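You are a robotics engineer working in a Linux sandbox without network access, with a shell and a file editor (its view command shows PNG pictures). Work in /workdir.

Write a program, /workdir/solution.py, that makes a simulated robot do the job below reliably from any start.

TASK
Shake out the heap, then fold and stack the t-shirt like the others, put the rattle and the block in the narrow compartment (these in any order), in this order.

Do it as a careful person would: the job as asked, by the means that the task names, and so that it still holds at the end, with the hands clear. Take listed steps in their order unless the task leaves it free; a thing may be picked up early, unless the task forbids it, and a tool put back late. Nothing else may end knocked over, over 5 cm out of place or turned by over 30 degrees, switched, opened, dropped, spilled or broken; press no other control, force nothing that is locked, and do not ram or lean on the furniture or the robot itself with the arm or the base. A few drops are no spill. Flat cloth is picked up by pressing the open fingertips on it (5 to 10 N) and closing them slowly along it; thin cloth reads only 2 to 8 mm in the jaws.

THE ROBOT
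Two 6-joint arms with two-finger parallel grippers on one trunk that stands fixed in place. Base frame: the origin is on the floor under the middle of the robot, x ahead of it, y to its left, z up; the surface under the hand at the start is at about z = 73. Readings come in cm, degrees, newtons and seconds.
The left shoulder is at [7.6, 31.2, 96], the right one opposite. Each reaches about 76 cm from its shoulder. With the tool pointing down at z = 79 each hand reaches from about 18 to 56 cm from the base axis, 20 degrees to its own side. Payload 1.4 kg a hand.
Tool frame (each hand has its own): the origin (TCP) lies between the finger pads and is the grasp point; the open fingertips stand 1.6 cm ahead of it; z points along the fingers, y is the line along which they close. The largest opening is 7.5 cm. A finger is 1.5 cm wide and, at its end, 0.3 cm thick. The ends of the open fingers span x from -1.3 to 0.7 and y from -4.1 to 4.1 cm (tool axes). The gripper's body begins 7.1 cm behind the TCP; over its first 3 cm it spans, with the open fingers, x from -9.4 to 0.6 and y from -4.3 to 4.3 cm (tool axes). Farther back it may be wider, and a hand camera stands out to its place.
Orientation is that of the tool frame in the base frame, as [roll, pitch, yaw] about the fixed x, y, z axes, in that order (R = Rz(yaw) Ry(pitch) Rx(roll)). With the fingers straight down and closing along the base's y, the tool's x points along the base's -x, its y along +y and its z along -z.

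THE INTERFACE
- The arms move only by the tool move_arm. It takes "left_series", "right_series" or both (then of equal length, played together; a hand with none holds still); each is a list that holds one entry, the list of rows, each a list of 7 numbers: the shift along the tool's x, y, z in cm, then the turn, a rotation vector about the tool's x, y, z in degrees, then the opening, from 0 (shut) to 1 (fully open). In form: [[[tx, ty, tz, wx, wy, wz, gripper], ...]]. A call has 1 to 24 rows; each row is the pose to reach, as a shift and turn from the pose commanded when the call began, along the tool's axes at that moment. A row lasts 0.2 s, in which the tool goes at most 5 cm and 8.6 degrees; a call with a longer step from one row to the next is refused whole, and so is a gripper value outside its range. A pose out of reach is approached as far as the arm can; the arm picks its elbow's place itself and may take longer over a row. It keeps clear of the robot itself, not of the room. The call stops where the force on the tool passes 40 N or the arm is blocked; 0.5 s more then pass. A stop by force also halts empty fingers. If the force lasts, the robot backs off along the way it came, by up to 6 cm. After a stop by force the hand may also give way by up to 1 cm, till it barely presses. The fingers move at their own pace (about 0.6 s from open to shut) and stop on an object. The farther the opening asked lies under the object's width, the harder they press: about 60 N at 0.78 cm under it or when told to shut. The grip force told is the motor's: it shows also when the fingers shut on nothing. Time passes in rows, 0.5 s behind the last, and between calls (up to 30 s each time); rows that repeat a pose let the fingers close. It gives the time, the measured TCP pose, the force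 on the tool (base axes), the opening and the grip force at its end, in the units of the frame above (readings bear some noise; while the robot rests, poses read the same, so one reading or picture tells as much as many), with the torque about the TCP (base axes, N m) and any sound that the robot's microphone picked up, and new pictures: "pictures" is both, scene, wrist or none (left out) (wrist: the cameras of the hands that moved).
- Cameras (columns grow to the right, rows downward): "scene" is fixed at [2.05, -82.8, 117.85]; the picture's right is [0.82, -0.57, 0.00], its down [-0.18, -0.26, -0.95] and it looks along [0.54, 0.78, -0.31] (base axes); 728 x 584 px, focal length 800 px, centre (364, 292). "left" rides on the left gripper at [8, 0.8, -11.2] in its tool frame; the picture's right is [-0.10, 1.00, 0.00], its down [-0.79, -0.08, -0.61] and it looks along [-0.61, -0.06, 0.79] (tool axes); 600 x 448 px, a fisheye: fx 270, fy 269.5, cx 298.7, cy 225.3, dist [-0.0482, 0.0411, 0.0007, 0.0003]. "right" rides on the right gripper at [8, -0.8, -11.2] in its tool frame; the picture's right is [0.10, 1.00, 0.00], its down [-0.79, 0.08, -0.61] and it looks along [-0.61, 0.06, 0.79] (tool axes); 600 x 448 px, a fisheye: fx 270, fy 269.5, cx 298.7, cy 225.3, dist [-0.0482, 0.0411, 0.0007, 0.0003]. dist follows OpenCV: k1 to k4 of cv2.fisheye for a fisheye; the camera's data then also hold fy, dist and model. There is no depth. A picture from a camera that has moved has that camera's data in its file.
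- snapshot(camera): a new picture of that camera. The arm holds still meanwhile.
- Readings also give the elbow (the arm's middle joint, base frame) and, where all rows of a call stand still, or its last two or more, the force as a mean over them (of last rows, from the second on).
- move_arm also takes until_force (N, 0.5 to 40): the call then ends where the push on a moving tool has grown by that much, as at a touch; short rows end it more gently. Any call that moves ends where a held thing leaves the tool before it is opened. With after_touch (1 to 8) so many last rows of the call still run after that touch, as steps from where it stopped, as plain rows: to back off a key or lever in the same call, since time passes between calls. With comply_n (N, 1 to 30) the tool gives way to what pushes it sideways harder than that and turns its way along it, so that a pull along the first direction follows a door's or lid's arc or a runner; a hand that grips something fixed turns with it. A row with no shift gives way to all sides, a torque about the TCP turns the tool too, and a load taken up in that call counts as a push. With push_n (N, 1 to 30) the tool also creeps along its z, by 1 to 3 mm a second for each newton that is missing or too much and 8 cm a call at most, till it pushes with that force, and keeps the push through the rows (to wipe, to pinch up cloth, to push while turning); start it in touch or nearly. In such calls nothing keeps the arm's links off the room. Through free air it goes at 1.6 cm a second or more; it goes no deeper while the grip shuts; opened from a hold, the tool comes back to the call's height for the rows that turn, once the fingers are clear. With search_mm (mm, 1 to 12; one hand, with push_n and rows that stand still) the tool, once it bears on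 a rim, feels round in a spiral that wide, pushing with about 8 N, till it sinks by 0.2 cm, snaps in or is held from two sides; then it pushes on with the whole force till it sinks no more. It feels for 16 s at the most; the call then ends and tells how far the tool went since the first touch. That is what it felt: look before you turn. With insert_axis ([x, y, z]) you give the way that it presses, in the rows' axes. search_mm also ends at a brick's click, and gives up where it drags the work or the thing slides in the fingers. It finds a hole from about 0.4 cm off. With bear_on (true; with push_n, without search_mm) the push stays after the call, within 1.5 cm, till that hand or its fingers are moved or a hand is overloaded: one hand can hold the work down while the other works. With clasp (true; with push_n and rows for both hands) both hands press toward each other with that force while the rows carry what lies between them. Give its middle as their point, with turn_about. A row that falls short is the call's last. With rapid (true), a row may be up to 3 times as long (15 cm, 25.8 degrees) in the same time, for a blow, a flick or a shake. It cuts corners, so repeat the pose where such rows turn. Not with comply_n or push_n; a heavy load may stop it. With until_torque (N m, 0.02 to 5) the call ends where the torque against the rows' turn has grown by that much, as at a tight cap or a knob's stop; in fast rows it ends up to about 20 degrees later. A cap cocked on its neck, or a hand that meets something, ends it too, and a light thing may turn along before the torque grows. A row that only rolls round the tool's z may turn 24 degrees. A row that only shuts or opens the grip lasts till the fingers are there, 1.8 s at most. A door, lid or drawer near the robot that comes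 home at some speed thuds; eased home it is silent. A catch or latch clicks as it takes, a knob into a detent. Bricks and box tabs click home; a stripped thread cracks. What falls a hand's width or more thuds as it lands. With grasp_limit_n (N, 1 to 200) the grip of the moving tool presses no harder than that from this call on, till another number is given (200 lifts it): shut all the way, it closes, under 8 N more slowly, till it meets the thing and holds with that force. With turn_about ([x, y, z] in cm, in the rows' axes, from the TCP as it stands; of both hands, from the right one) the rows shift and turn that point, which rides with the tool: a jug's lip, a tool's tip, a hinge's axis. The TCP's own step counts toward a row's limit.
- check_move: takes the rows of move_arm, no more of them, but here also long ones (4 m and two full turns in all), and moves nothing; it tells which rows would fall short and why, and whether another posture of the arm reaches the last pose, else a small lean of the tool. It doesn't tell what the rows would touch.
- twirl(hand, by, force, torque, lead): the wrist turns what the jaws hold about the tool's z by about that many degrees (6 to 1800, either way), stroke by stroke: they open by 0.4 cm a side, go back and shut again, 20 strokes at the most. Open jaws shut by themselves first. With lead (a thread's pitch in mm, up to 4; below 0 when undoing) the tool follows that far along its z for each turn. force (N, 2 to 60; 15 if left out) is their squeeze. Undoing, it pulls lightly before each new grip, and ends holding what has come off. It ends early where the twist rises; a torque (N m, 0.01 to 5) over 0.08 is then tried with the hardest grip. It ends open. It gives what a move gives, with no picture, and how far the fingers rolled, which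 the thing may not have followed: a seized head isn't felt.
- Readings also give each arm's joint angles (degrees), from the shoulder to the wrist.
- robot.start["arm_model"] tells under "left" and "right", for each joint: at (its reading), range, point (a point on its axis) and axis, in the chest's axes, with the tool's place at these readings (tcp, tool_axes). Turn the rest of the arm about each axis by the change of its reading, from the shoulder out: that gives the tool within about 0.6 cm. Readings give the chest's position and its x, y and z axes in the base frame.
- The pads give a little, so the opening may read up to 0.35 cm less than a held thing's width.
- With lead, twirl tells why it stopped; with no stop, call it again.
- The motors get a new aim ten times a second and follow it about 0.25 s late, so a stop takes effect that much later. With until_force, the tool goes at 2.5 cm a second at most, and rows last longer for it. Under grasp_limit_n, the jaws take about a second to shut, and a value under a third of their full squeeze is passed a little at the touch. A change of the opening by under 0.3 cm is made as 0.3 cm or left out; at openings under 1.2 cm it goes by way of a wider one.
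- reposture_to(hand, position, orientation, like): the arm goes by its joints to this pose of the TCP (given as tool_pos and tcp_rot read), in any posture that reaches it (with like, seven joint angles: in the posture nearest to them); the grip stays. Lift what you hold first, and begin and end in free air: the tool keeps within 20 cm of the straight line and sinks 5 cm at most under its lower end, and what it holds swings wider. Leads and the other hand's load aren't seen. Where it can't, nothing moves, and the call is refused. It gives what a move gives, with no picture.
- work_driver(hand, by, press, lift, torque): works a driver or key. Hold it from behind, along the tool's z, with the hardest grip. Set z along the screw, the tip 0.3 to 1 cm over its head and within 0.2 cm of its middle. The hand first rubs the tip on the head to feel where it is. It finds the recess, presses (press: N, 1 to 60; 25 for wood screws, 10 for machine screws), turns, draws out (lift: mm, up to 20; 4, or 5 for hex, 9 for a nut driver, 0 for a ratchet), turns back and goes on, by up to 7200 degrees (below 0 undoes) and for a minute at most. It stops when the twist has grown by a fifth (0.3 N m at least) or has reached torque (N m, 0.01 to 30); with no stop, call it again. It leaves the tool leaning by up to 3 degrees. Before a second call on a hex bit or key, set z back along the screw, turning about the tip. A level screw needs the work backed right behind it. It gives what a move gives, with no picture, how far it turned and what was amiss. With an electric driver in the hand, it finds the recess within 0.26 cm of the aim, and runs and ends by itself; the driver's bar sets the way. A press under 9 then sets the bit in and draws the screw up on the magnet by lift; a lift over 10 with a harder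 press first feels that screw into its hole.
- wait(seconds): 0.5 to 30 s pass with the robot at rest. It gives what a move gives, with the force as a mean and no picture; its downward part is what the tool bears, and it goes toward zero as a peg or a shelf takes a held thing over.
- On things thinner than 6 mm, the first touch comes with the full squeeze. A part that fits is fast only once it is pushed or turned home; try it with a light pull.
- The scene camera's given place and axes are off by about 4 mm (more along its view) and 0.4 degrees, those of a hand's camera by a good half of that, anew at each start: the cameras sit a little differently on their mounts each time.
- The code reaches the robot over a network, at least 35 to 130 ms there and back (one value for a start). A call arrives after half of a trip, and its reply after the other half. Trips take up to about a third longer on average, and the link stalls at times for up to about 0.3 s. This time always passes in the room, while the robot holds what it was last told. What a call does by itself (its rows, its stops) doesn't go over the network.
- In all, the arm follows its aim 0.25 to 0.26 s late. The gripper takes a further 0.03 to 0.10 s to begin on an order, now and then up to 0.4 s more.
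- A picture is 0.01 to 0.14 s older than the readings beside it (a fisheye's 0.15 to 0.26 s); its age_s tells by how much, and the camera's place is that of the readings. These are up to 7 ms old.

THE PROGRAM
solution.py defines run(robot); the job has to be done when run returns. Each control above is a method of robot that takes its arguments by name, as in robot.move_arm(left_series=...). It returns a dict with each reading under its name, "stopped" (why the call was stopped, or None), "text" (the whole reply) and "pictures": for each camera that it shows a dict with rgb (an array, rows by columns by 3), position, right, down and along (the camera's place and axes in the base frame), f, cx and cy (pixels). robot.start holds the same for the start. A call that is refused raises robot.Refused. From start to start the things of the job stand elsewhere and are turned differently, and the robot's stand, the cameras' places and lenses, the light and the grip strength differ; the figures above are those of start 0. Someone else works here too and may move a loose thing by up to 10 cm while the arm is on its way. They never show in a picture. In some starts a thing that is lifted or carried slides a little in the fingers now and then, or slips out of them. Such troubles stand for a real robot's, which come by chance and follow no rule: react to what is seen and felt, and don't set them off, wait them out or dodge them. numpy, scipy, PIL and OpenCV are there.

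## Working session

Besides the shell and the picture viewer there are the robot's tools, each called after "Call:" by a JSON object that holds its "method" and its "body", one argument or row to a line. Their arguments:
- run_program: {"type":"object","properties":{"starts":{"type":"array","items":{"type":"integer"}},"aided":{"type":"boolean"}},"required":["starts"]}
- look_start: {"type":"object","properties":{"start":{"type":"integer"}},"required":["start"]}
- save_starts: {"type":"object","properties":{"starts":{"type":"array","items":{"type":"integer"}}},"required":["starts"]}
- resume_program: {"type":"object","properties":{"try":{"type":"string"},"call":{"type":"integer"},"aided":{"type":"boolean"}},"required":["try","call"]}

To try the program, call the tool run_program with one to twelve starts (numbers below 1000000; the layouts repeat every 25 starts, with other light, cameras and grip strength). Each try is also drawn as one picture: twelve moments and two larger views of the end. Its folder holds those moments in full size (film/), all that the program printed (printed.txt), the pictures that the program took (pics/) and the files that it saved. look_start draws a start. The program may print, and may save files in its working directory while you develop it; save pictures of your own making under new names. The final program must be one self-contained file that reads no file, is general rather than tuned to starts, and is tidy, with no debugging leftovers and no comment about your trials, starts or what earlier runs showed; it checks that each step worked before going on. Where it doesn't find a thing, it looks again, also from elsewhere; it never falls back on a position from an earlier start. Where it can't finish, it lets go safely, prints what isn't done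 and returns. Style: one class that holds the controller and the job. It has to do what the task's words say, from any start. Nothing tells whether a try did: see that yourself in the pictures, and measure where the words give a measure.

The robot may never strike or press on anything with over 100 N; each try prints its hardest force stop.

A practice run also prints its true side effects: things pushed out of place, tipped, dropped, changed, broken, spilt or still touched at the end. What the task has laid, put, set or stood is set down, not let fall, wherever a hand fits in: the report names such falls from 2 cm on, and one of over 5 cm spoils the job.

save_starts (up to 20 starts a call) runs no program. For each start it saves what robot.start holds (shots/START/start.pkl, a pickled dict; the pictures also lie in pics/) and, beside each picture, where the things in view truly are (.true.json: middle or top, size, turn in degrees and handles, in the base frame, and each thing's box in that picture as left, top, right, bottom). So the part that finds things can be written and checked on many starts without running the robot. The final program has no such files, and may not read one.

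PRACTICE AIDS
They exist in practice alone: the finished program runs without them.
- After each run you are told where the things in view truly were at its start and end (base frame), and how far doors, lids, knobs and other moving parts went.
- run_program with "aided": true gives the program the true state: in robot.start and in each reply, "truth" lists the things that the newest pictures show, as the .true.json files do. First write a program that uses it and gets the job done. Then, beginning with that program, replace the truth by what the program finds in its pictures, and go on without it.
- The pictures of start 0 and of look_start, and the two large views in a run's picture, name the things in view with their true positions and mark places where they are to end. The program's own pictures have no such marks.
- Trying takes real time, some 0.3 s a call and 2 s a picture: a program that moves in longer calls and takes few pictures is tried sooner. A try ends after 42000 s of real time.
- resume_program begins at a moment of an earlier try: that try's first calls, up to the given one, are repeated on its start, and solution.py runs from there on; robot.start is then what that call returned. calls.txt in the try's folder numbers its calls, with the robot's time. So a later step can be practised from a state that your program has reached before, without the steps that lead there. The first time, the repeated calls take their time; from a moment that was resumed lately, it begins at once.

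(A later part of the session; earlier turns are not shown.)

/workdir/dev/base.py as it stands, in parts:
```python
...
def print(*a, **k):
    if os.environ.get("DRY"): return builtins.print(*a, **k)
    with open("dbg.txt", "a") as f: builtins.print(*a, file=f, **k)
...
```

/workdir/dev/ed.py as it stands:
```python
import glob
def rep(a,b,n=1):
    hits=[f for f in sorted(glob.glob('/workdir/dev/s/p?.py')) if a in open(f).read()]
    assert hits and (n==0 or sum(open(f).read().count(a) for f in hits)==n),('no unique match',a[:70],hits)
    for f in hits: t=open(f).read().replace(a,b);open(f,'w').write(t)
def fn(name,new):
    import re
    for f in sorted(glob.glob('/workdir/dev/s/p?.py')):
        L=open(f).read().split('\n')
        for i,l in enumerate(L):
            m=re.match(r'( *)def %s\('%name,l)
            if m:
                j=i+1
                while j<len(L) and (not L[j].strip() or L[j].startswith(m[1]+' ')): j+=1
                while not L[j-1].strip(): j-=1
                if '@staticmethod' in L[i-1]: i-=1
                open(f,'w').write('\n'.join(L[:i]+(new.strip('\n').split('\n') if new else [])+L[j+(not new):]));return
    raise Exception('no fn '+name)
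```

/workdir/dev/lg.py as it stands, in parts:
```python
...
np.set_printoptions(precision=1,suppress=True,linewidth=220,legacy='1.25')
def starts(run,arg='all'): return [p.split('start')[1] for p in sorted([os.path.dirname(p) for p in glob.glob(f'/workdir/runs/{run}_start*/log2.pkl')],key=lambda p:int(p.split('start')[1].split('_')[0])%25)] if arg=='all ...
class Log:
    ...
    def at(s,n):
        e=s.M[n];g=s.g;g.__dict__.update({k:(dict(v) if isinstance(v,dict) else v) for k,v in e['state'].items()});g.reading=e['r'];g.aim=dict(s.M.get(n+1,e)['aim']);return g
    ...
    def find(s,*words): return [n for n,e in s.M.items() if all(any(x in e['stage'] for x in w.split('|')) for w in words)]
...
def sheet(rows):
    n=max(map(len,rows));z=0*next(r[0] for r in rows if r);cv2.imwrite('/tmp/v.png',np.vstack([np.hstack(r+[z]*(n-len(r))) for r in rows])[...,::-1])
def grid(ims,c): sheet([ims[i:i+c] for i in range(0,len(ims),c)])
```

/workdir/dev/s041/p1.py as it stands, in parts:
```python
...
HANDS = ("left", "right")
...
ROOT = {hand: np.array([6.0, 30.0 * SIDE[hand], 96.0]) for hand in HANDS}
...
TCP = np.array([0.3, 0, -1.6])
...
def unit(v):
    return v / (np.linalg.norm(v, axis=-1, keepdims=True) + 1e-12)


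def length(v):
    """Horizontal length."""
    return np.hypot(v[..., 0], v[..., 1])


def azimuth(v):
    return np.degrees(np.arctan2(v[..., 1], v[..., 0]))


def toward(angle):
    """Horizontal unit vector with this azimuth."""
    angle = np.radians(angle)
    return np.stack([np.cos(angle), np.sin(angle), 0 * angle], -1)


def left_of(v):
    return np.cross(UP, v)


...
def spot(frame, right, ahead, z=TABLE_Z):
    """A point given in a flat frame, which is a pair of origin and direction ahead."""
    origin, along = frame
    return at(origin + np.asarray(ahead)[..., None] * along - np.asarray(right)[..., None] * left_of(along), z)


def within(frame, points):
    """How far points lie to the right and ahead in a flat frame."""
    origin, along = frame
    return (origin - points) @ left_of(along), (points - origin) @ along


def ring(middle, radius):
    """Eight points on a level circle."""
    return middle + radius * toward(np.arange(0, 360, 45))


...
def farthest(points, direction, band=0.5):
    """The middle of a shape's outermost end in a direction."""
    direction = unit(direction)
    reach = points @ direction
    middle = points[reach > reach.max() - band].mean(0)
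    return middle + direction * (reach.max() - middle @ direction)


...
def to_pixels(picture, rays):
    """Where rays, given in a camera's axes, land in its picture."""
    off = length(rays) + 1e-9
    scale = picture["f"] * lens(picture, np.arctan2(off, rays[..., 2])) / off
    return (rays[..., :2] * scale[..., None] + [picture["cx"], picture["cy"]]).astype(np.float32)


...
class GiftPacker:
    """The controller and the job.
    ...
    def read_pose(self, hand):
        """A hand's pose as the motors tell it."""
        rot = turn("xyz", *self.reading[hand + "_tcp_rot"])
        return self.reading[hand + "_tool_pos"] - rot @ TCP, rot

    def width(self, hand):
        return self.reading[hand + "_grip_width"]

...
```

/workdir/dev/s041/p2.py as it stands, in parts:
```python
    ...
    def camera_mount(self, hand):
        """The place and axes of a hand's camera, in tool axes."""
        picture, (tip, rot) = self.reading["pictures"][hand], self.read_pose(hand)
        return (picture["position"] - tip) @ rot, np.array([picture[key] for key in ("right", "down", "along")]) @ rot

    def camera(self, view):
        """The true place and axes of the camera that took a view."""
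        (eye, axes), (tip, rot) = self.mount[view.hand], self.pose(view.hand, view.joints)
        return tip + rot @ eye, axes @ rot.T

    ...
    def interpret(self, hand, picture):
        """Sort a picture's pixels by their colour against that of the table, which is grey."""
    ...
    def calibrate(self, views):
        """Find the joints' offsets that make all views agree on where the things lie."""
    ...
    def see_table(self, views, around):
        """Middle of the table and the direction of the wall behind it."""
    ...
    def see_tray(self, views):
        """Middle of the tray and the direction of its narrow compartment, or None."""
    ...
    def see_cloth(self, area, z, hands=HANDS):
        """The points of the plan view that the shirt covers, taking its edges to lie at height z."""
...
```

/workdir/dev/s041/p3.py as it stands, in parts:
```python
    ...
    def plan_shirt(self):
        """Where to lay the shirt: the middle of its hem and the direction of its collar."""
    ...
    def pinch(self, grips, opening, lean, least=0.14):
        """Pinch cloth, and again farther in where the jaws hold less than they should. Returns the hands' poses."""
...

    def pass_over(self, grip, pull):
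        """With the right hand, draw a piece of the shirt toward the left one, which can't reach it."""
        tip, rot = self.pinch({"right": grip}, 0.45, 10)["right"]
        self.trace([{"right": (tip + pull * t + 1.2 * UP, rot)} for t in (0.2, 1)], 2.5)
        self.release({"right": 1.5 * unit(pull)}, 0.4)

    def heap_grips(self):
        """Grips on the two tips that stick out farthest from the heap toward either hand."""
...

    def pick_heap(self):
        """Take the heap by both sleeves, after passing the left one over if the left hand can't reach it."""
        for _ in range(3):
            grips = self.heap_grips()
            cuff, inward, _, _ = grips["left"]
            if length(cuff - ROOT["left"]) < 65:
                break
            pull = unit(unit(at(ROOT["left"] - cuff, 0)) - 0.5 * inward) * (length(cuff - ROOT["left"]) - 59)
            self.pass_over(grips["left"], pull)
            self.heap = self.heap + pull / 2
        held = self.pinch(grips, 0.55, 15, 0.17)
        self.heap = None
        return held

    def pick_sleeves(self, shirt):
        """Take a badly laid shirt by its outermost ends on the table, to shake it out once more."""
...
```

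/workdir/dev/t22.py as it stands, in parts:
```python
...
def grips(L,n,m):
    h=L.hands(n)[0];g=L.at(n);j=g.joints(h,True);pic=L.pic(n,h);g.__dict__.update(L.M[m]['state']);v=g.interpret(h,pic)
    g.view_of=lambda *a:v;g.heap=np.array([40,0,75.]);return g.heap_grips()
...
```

View /workdir/runs/041_start608/film.png

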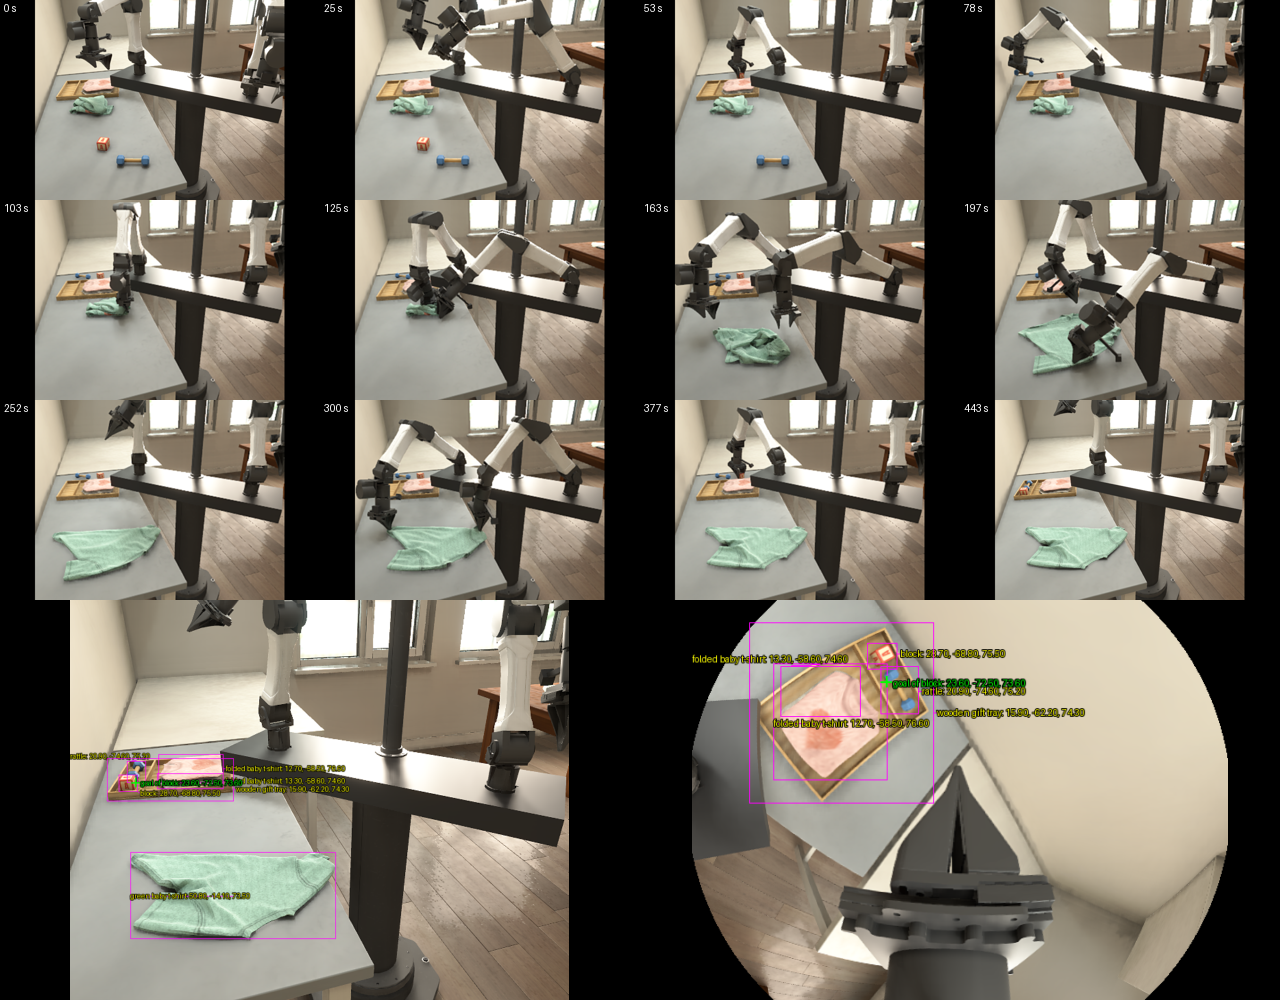

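```bash
cd /workdir/dev; export OMP_NUM_THREADS=1; cat > nolog.py <<'E'
"""views of a run that has no log, from its own pictures"""
from lg import *
import json
START=Log('034','160').E[0]['r']
class Pics:
    def __init__(s,run,start):
        s.name=start;s.D=f'/workdir/runs/{run}_start{start}/pics/';g=s.g=GiftPacker(SimpleNamespace(start=START,Refused=KeyError))
        s.F=sorted(f for f in os.listdir(s.D) if f.endswith('.json') and 'scene' not in f and not f.startswith('000'));G=s.G=[]
        for f in s.F:
            p=np.array(json.load(open(s.D+f))['position']);h=f[4:-5];last=next((x for x in G[::-1] if x[0]==h),None)
            if last and np.linalg.norm(last[1]-p)<.3 and int(f[:3])-int(last[2][-1][:3])==1: last[2].append(f)
            else: G.append((h,p,[f]))
        n=0
        while n<len(G)-1 and G[n][0]=='left' and G[n+1][0]=='right' and n<18: n+=2
        V=[s.best(x) for x in G[:n]];heap=g.calibrate(V)['heap'];g.table=g.see_table(V,heap);V+=[s.best(x) for x in G[n:n+3]];g.heap=g.calibrate(V)['heap'];g.table=g.see_table(V,heap)
        g.home=g.tray=g.see_tray([V[n]]) or g.see_tray(V);s.plan=g.plan_shirt();s.first=n+3
    def best(s,x): return min(map(s.view,x[2]),key=lambda v:v.glare)
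    def view(s,f):
        g=s.g;p={k:np.array(v) if isinstance(v,list) else v for k,v in json.load(open(s.D+f)).items()};p['rgb']=cv2.imread(s.D+f[:-4]+'png')[...,::-1].copy();h=f[4:-5]
        eye,A=g.mount[h];rot=Rotation.from_matrix(np.array([p['right'],p['down'],p['along']]).T@A).as_matrix();tip=p['position']-rot@eye
        g.reading=dict(START,**{h+'_tool_pos':tip+rot@TCP,h+'_tcp_rot':Rotation.from_matrix(rot).as_euler('xyz',degrees=True),h+'_grip_width':0.0})
        v=g.interpret(h,p);v.name=f[:-5];g.view_of=lambda *a:v;return v
    def top(s,v,frame,z,half,W):
        eye,ax=s.g.camera(v);u=(np.arange(W)-W/2)*2*half/W
        im=cv2.remap(v.picture['rgb'],to_pixels(v.picture,(spot(frame,u[None],-u[:,None],z)-eye)@ax.T),None,cv2.INTER_CUBIC).astype(float)
        im=np.clip(im*150/max(30,np.median(im)),0,255).astype(np.uint8);cv2.putText(im,f'{s.name}:{v.name}',(2,14),0,.5,(255,0,0),1)
        return im,lambda X:tuple(int(W/2+k*q*W/2/half) for k,q in zip((1,-1),within(frame,X)))
E
python - <<'E'
from nolog import *
p=Pics('041','608');g=p.g;ims=[];h0=g.heap
for f in ('012_right','062_right','074_right'):
    v=p.view(f+'.json');gr=g.heap_grips();im,P=p.top(v,(h0+np.array([3,5,0]),g.table[1]),74,24,450)
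    for h,q in gr.items(): cv2.circle(im,P(q[0]),5,(255,0,0),2);cv2.line(im,P(q[0]),P(q[0]+4*unit(q[1])),(0,0,255),1);print(f,h,q[0],length(q[0]-ROOT[h]))
    ims.append(im)
ims.append(cv2.resize(cv2.imread('/workdir/runs/041_start608/film/05_125s.png')[...,::-1],(450,450)))
for f in ('096_right','101_right','115_right','129_right'):
    v=p.view(f+'.json');im,P=p.top(v,(spot(p.plan,0,19),p.plan[1]),73.5,32,450);g.pinch=lambda grips,*a:[cv2.circle(im,P(q[0]),4,(255,0,0),2) for q in grips.values()];g.pick_sleeves(p.plan);ims.append(im)
grid(ims,4)
E
```

```text
012_right left [ 32.8 -32.1   0. ] 67.60321374339996
012_right right [ 34.9 -51.5   0. ] 36.00826230795867
062_right left [ 32.9 -32.    0. ] 67.59776193997266
062_right right [ 35.  -51.3   0. ] 35.924329357374255
074_right left [ 33.  -24.3   0. ] 60.6596035547406
074_right right [ 22.1 -39.4   0. ] 18.63865914977552
```

View /tmp/v.png

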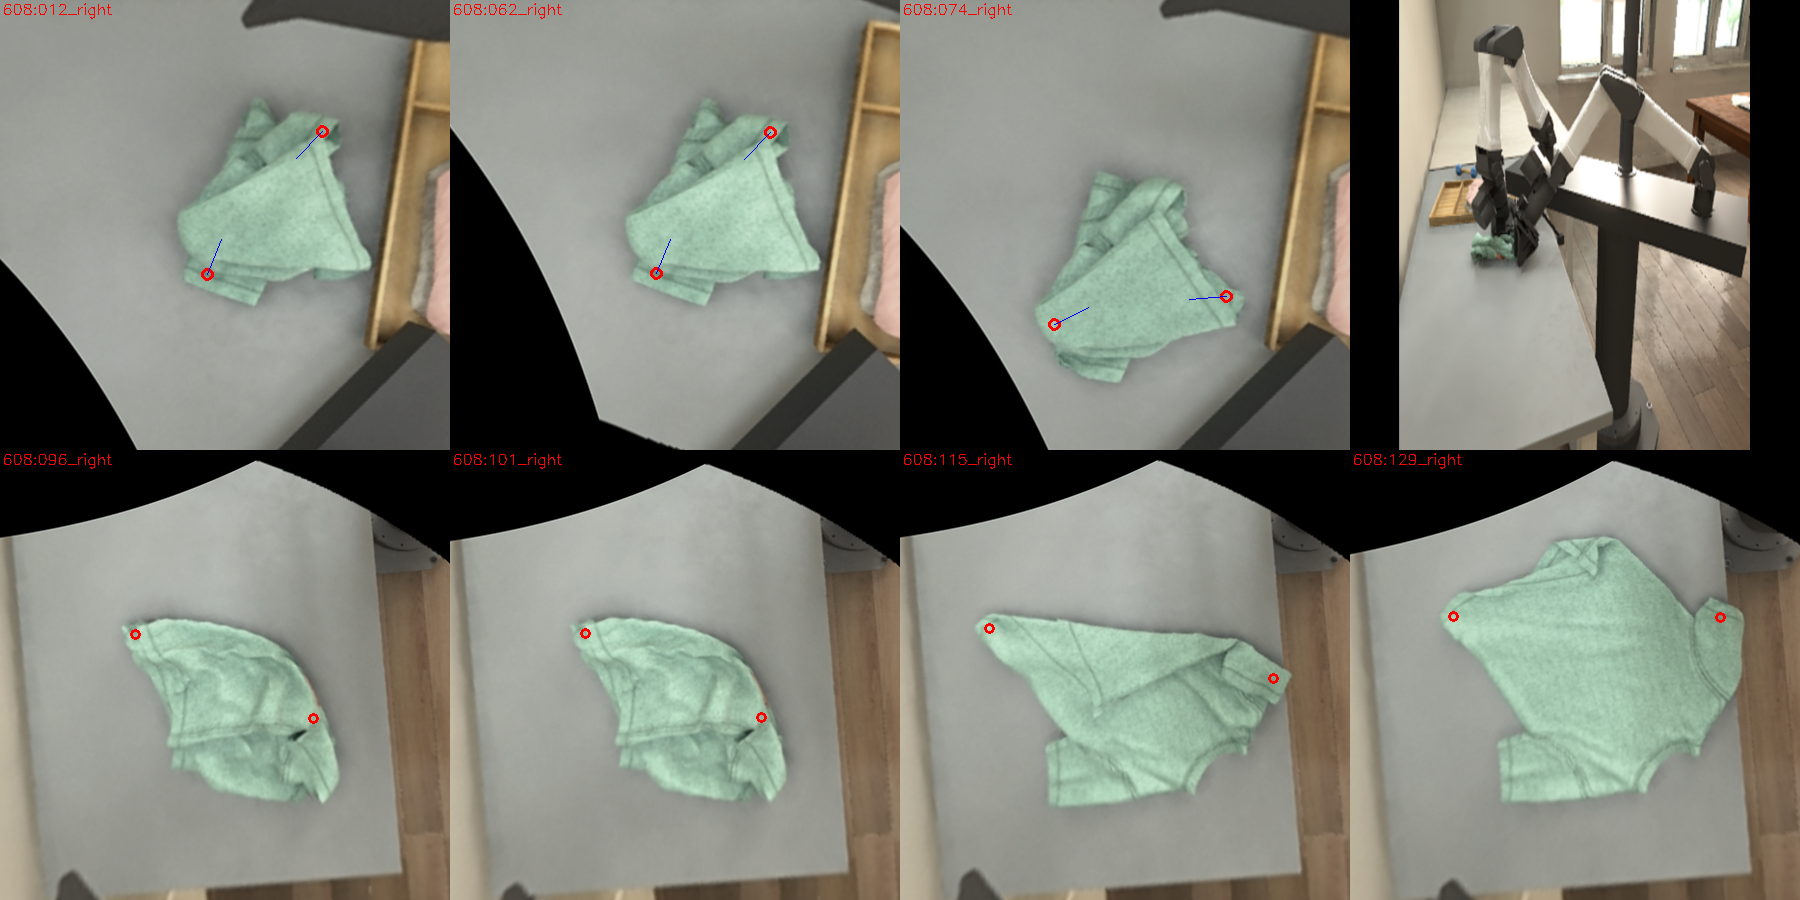

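```bash
cd /workdir/dev; export OMP_NUM_THREADS=1; cat > po.py <<'E'
from nolog import *
out=[]
for run in sys.argv[1].split(','):
    if starts(run):
      for s in starts(run):
        L=Log(run,s)
        if not L.find('pick_heap','pass_over'): continue
        N=[n for n in L.find('heap_grips','look') if n+1 not in L.find('heap_grips','look')];row=[]
        for n in N:
            v=L.view(n);g=L.at(n);g.view_of=lambda *a:v;c=g.see_cloth(ring(np.array([40,-30,75.]),16),74)
            if not row: h0=c.mean(0)
            row.append((c,L.top(n,(h0+np.array([1,4,0]),g.table[1]),74,20,220)[0]))
        out.append(dict(s=s,row=row,table=g.table,frame=(h0+np.array([1,4,0]),g.table[1])))
    else:
      for s in sorted(x.split('start')[1] for x in glob.glob(f'/workdir/runs/{run}_start*')):
        if int(s)%25 not in (8,10,16,19,13,15,4,6): continue
        p=Pics(run,s);g=p.g;row=[];h0=g.heap
        for x in p.G[p.first:]:
            if x[0]!='right' or x[1][2]<95: continue
            v=p.best(x)
            try: c=g.see_cloth(ring(h0,16),74)
            except Exception: continue
            if len(c)>450*16: break
            if length(c.mean(0)-h0)<12 and length(x[1]-h0)<25: row.append((c,p.top(v,(h0+np.array([1,4,0]),g.table[1]),74,20,220)[0]))
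        if len(row)>1 and length(row[-1][0].mean(0)-row[0][0].mean(0))>.6: out.append(dict(s=s,row=row[-2:],table=g.table,frame=(h0+np.array([1,4,0]),g.table[1])))
pickle.dump(out,open(sys.argv[2],'wb'));print([(d['s'],len(d['row'])) for d in out])
E
python po.py 030,031,032,033,034,038,039 /tmp/po1.pkl & python po.py 035,036,041 /tmp/po2.pkl; wait; cat > po2.py <<'E'
from lg import *
D=pickle.load(open('/tmp/po1.pkl','rb'))+pickle.load(open('/tmp/po2.pkl','rb'));g=Log('034','160').g;ims=[]
for d in D:
    g.table=d['table'];g.heap=np.zeros(3);P=lambda X:tuple(int(110+k*q*5.5) for k,q in zip((1,-1),within(d['frame'],X)));prev=None;txt=[]
    for c,im in d['row'][-2:]:
        g.see_cloth=lambda *a:c
        gr=g.heap_grips(*([prev] if prev is not None and len(sys.argv)>1 else []));prev=gr;im=im.copy()
        for h,q in gr.items(): cv2.circle(im,P(q[0]),4,(255,0,0),1);cv2.line(im,P(q[0]),P(q[0]+4*unit(q[1])),(0,0,255),1)
        ims.append(im);txt.append('%.0f span %.1f reach %.1f'%(azimuth(gr['right'][1])-azimuth(g.table[1]),length(gr['left'][0]-gr['right'][0]),length(gr['left'][0]-ROOT['left'])))
    print(d['s'],int(d['s'])%25,' | '.join(txt))
grid(ims,8)
E
python po2.py
```

```text
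[('108', 2), ('108', 2), ('133', 2), ('110', 2), ('144', 2), ('120', 2), ('135', 2), ('158', 2), ('169', 2), ('145', 2), ('160', 2), ('170', 2), ('444', 2), ('445', 2), ('510', 2), ('519', 2)]
[('408', 2), ('410', 2), ('419', 2), ('606', 2), ('608', 2), ('610', 2)]
108 8 135 span 19.3 reach 67.3 | 145 span 19.6 reach 57.9
108 8 135 span 19.2 reach 67.4 | 145 span 19.3 reach 58.1
133 8 135 span 19.7 reach 67.6 | 146 span 19.8 reach 58.1
110 10 114 span 19.2 reach 70.2 | 134 span 19.7 reach 58.6
144 19 114 span 19.7 reach 69.1 | 133 span 19.7 reach 58.0
120 20 114 span 19.1 reach 66.9 | 132 span 19.5 reach 58.1
135 10 114 span 19.6 reach 70.5 | 134 span 19.4 reach 58.0
158 8 135 span 19.5 reach 67.5 | 146 span 19.9 reach 58.1
169 19 113 span 19.6 reach 68.9 | 132 span 19.7 reach 58.1
145 20 113 span 19.5 reach 67.2 | 132 span 19.6 reach 58.3
160 10 114 span 19.4 reach 70.3 | 135 span 19.5 reach 58.1
170 20 113 span 19.7 reach 67.4 | 135 span 19.5 reach 58.0
444 19 114 span 19.3 reach 69.0 | 133 span 19.4 reach 58.1
445 20 113 span 19.5 reach 67.0 | 131 span 19.7 reach 58.0
510 10 115 span 19.4 reach 70.3 | 134 span 19.4 reach 57.9
519 19 114 span 19.4 reach 69.1 | 134 span 19.3 reach 58.2
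408 8 136 span 19.3 reach 67.7 | 146 span 19.4 reach 57.8
410 10 115 span 19.5 reach 70.3 | 135 span 19.6 reach 58.1
419 19 114 span 19.4 reach 69.1 | 131 span 19.6 reach 58.2
606 6 121 span 22.6 reach 64.5 | 111 span 19.4 reach 65.0
608 8 136 span 19.4 reach 67.6 | 94 span 18.6 reach 60.7
610 10 115 span 19.4 reach 70.1 | 136 span 19.4 reach 58.0
```

View /tmp/v.png

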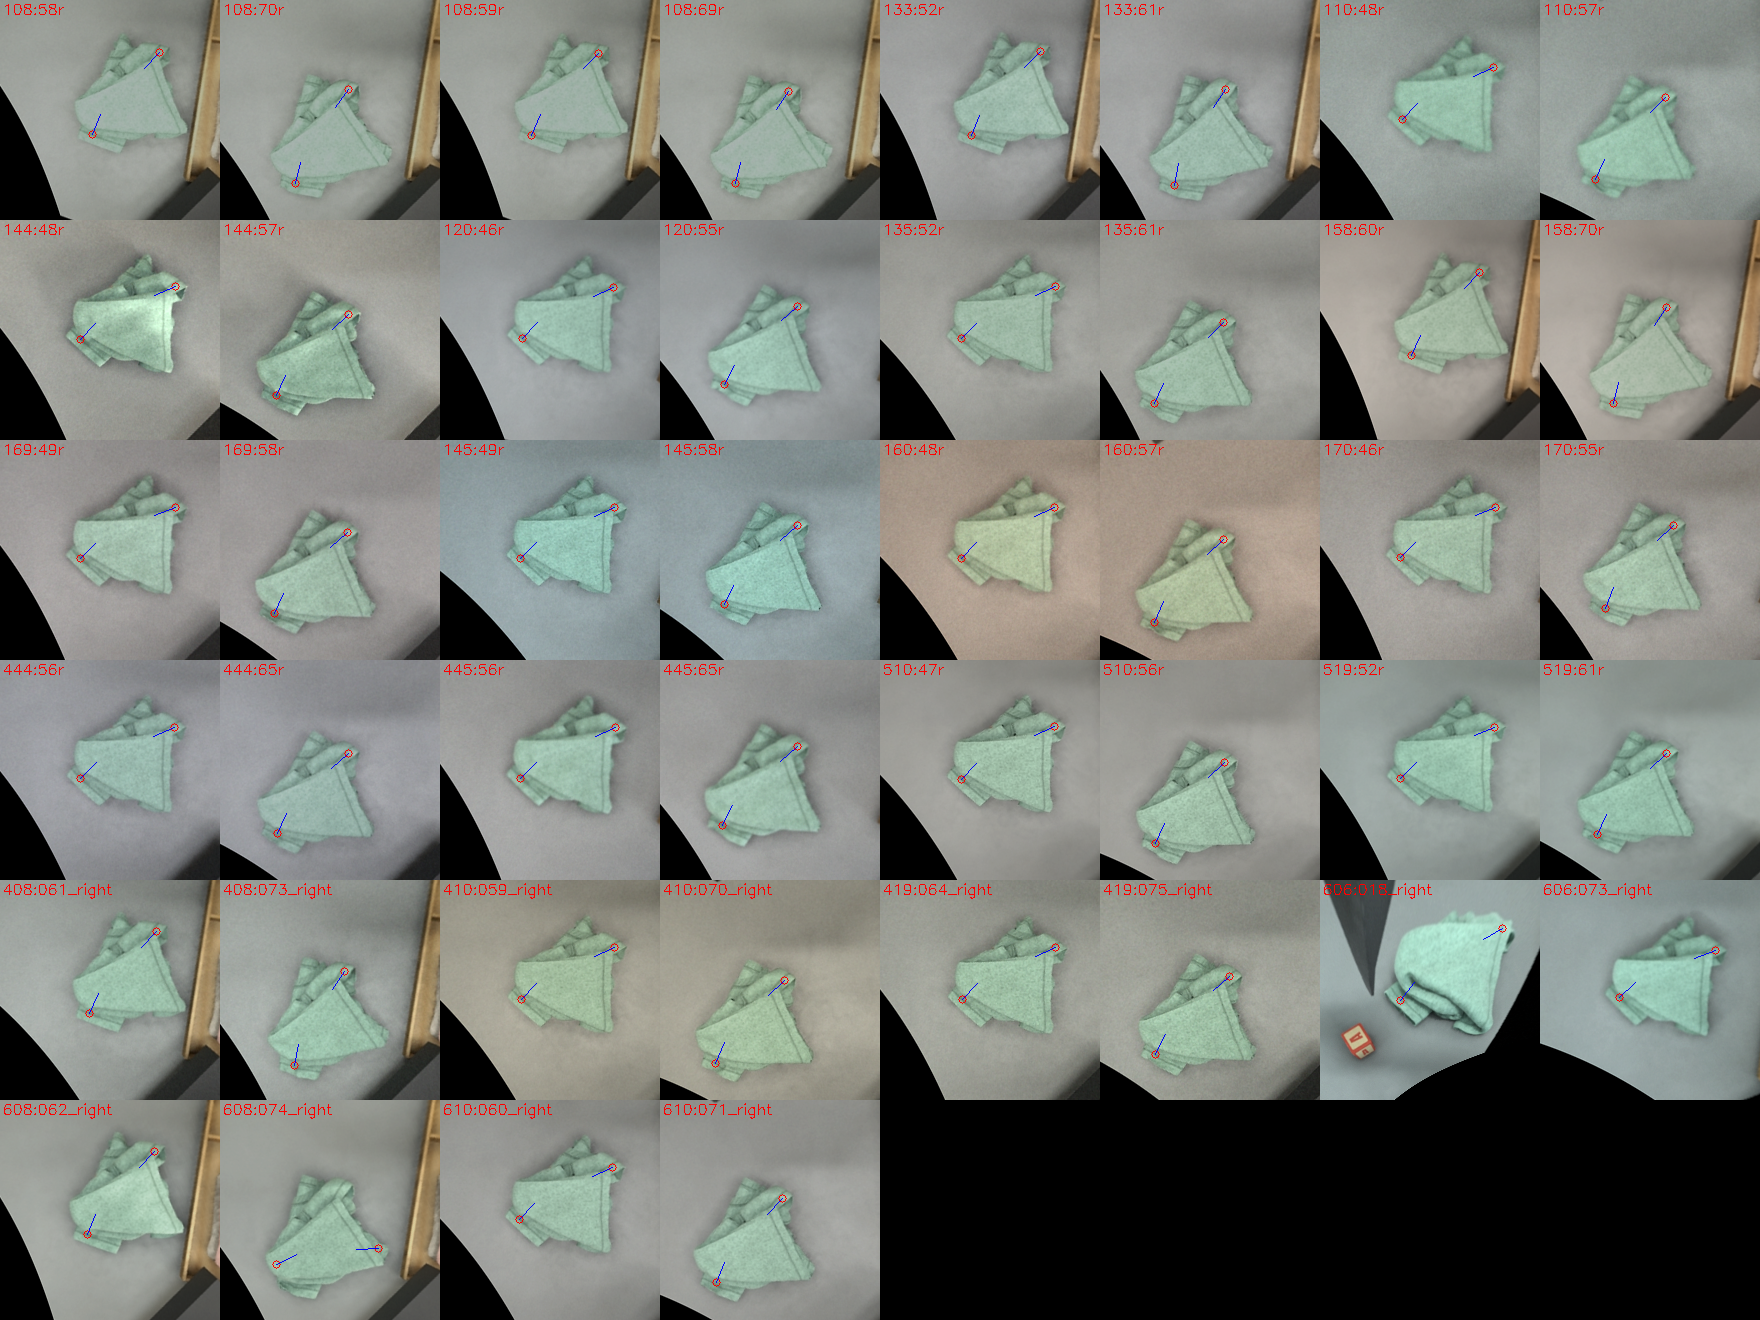

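```bash
cd /workdir/dev; export OMP_NUM_THREADS=1; python - <<'E'
from ed import *
fn('heap_grips','''
    def heap_grips(self, heading, slack):
        """Grips on the two tips that stick out farthest from the heap, about along a heading from right to left."""
        cloth = self.see_cloth(ring(at(self.heap, 75), 16), 74, ["right"])
        angles = np.arange(-slack, slack + 1, 2)
        ways = toward(heading + angles)
        way = ways[np.argmax(np.ptp(cloth @ ways.T, axis=0) - (angles / 35) ** 2)]
        left, right = farthest(cloth, way), farthest(cloth, -way)
        way = unit(left - right)
        cuff = cloth[length(cloth - left - 1.7 * left_of(way)) < 3].mean(0) - 0.5 * way
        inward = -toward(azimuth(way) + 22)
        return {"left": (cuff, inward, azimuth(inward), 90),
                "right": (right + 1.75 * way - 0.45 * left_of(way), 0.1 * way, azimuth(way) + 80, 45)}
''')
fn('pick_heap','''
    def pick_heap(self):
        """Take the heap by both sleeves, after drawing it over by the left one if the left hand can't reach that."""
        grips = self.heap_grips(azimuth(self.table[1]) + 108, 60)
        for _ in range(2):
            cuff, inward, _, _ = grips["left"]
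            if length(cuff - ROOT["left"]) < 65:
                break
            pull = unit(unit(at(ROOT["left"] - cuff, 0)) - 0.5 * inward) * (length(cuff - ROOT["left"]) - 59)
            self.pass_over(grips["left"], pull)
            self.heap = self.heap + pull / 2
            grips = self.heap_grips(azimuth(cuff + pull - grips["right"][0]), 12)
        held = self.pinch(grips, 0.55, 15, 0.17)
        self.heap = None
        return held
''')
E
cat > po2.py <<'E'
from lg import *
D=pickle.load(open('/tmp/po1.pkl','rb'))+pickle.load(open('/tmp/po2.pkl','rb'));g=Log('034','160').g;ims=[]
for d in D:
    if d['s']=='606': continue
    g.table=d['table'];g.heap=np.zeros(3);P=lambda X:tuple(int(110+k*q*5.5) for k,q in zip((1,-1),within(d['frame'],X)));C=[c for c,_ in d['row'][-2:]];it=iter(C)
    g.see_cloth=lambda *a:next(it);g.pass_over=lambda *a:0;g.pinch=lambda gr,*a:gr;gr=g.pick_heap();im=d['row'][-1][1].copy()
    g.see_cloth=lambda *a:C[1];g.heap=np.zeros(3);old=g.heap_grips(azimuth(g.table[1])+108,60)
    for h,q in gr.items(): cv2.circle(im,P(q[0]),4,(255,0,0),1);cv2.line(im,P(q[0]),P(q[0]+4*unit(q[1])),(0,0,255),1)
    ims.append(im);print(d['s'],'%.0f'%(azimuth(gr['right'][1])-azimuth(g.table[1])),'moved %.1f %.1f'%tuple(length(gr[h][0]-old[h][0]) for h in HANDS),end=' | ')
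grid(ims,7)
E
python po2.py; echo; cat > hm.py <<'E'
from lg import *
out=[]
for run in sys.argv[1].split(','):
  for s in starts(run):
    L=Log(run,s);A=L.find('heap_grips','look');n=[n for n in A if n+1 not in A][0];v=L.view(n);g=L.at(n);g.view_of=lambda *a:v;c=g.see_cloth(ring(np.array([40,-30,75.]),16),74)
    a=np.arange(-60,61,2);W=np.ptp(c@toward(azimuth(g.table[1])+108+a).T,axis=0);S=W-(a/35)**2;b=S.argmax()
    peaks=[i for i in range(len(a)) if S[i]>=S[max(0,i-3):i+4].max() and abs(a[i]-a[b])>14]
    o=max(peaks,key=lambda i:S[i]) if peaks else b
    out.append((round(S[b]-S[o],1) if peaks else 9,s,int(s)%25,108+a[b],108+a[o],round(W[b]-W[o],1)))
print(sorted(out)[:12],len(out),min(o[3] for o in out),max(o[3] for o in out))
E
python hm.py 032,038,031 & python hm.py 033,034,039; wait
```

```text
108 146 moved 0.2 0.1 | 108 146 moved 0.2 0.0 | 133 148 moved 0.3 0.2 | 110 137 moved 0.3 0.6 | 144 134 moved 0.0 0.3 | 120 132 moved 0.0 0.0 | 135 134 moved 0.0 0.2 | 158 147 moved 0.2 0.2 | 169 133 moved 0.0 0.2 | 145 132 moved 0.0 0.3 | 160 137 moved 0.3 0.5 | 170 136 moved 0.1 0.2 | 444 134 moved 0.1 0.2 | 445 132 moved 0.0 0.2 | 510 134 moved 0.0 0.2 | 519 135 moved 0.1 0.3 | 408 147 moved 0.0 0.0 | 410 135 moved 0.0 0.0 | 419 131 moved 0.0 0.2 | 608 150 moved 5.4 12.9 | 610 140 moved 0.5 0.7 | 
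[(1.7, '143', 18, 100, 132, 1.3), (1.8, '459', 9, 104, 136, 1.2), (1.9, '148', 23, 128, 80, 1.6), (2.0, '123', 23, 128, 80, 1.7), (2.1, '136', 11, 126, 80, 1.7), (2.3, '108', 8, 130, 84, 2.2), (2.4, '126', 1, 122, 74, 1.7), (2.4, '133', 8, 130, 84, 2.3), (2.4, '440', 15, 132, 84, 2.4), (2.5, '129', 4, 126, 80, 2.1), (2.5, '140', 15, 132, 84, 2.5), (2.5, '142', 17, 104, 138, 1.7)] 34 100 132
[(1.9, '509', 9, 104, 134, 1.4), (2.0, '173', 23, 128, 80, 1.7), (2.1, '168', 18, 100, 132, 1.7), (2.1, '171', 21, 100, 132, 1.6), (2.1, '522', 22, 106, 138, 1.4), (2.2, '146', 21, 100, 132, 1.8), (2.2, '158', 8, 130, 84, 2.1), (2.3, '167', 17, 106, 138, 1.5), (2.3, '202', 2, 100, 132, 1.9), (2.3, '515', 15, 132, 84, 2.3), (2.4, '161', 11, 126, 78, 1.9), (2.4, '165', 15, 130, 84, 2.3)] 36 100 132
```

View /tmp/v.png

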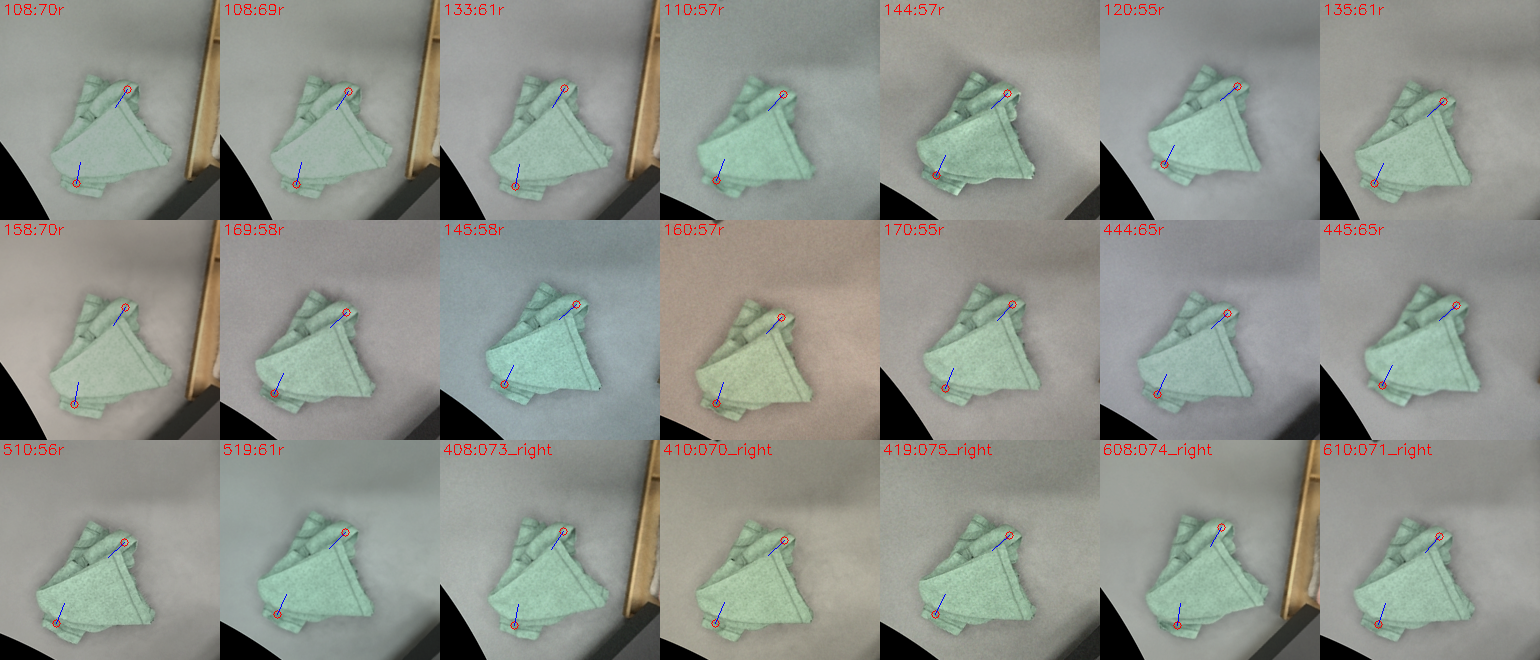

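```bash
cd /workdir/dev; export OMP_NUM_THREADS=1; python - <<'E'
from ed import *
rep('''azimuth(cuff + pull - grips["right"][0]), 12)''','''azimuth(cuff + pull / 2 - grips["right"][0]), 12)''')
E
python po2.py; echo; python - <<'E'
from nolog import *
rows=[]
for s in ('604','610'):
    p=Pics('041',s);g=p.g;ims=[];go=False
    for x in p.G[p.first:]:
        if x[1][2]<95: continue
        v=p.best(x)
        try: c=g.see_cloth(ring(g.heap,16),74)
        except Exception: continue
        go|=len(c)>550*16
        if go: ims.append(p.top(v,(spot(p.plan,0,19),p.plan[1]) if length(c.mean(0)-spot(p.plan,0,19))<16 else (c.mean(0),g.see_tray([v])[1]),74 if length(c.mean(0)-spot(p.plan,0,19))<16 else 79,25,310)[0])
    rows+=[ims[:6],ims[6:12]]
sheet(rows)
E
```

```text
108 146 moved 0.2 0.1 | 108 146 moved 0.2 0.0 | 133 148 moved 0.3 0.2 | 110 134 moved 0.0 0.0 | 144 134 moved 0.0 0.3 | 120 132 moved 0.0 0.0 | 135 134 moved 0.0 0.2 | 158 147 moved 0.1 0.2 | 169 133 moved 0.0 0.2 | 145 132 moved 0.0 0.3 | 160 135 moved 0.0 0.0 | 170 136 moved 0.1 0.2 | 444 134 moved 0.1 0.2 | 445 132 moved 0.0 0.2 | 510 134 moved 0.0 0.2 | 519 135 moved 0.1 0.3 | 408 147 moved 0.0 0.0 | 410 135 moved 0.0 0.0 | 419 131 moved 0.0 0.2 | 608 150 moved 5.4 12.8 | 610 140 moved 0.5 0.7 | 
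```

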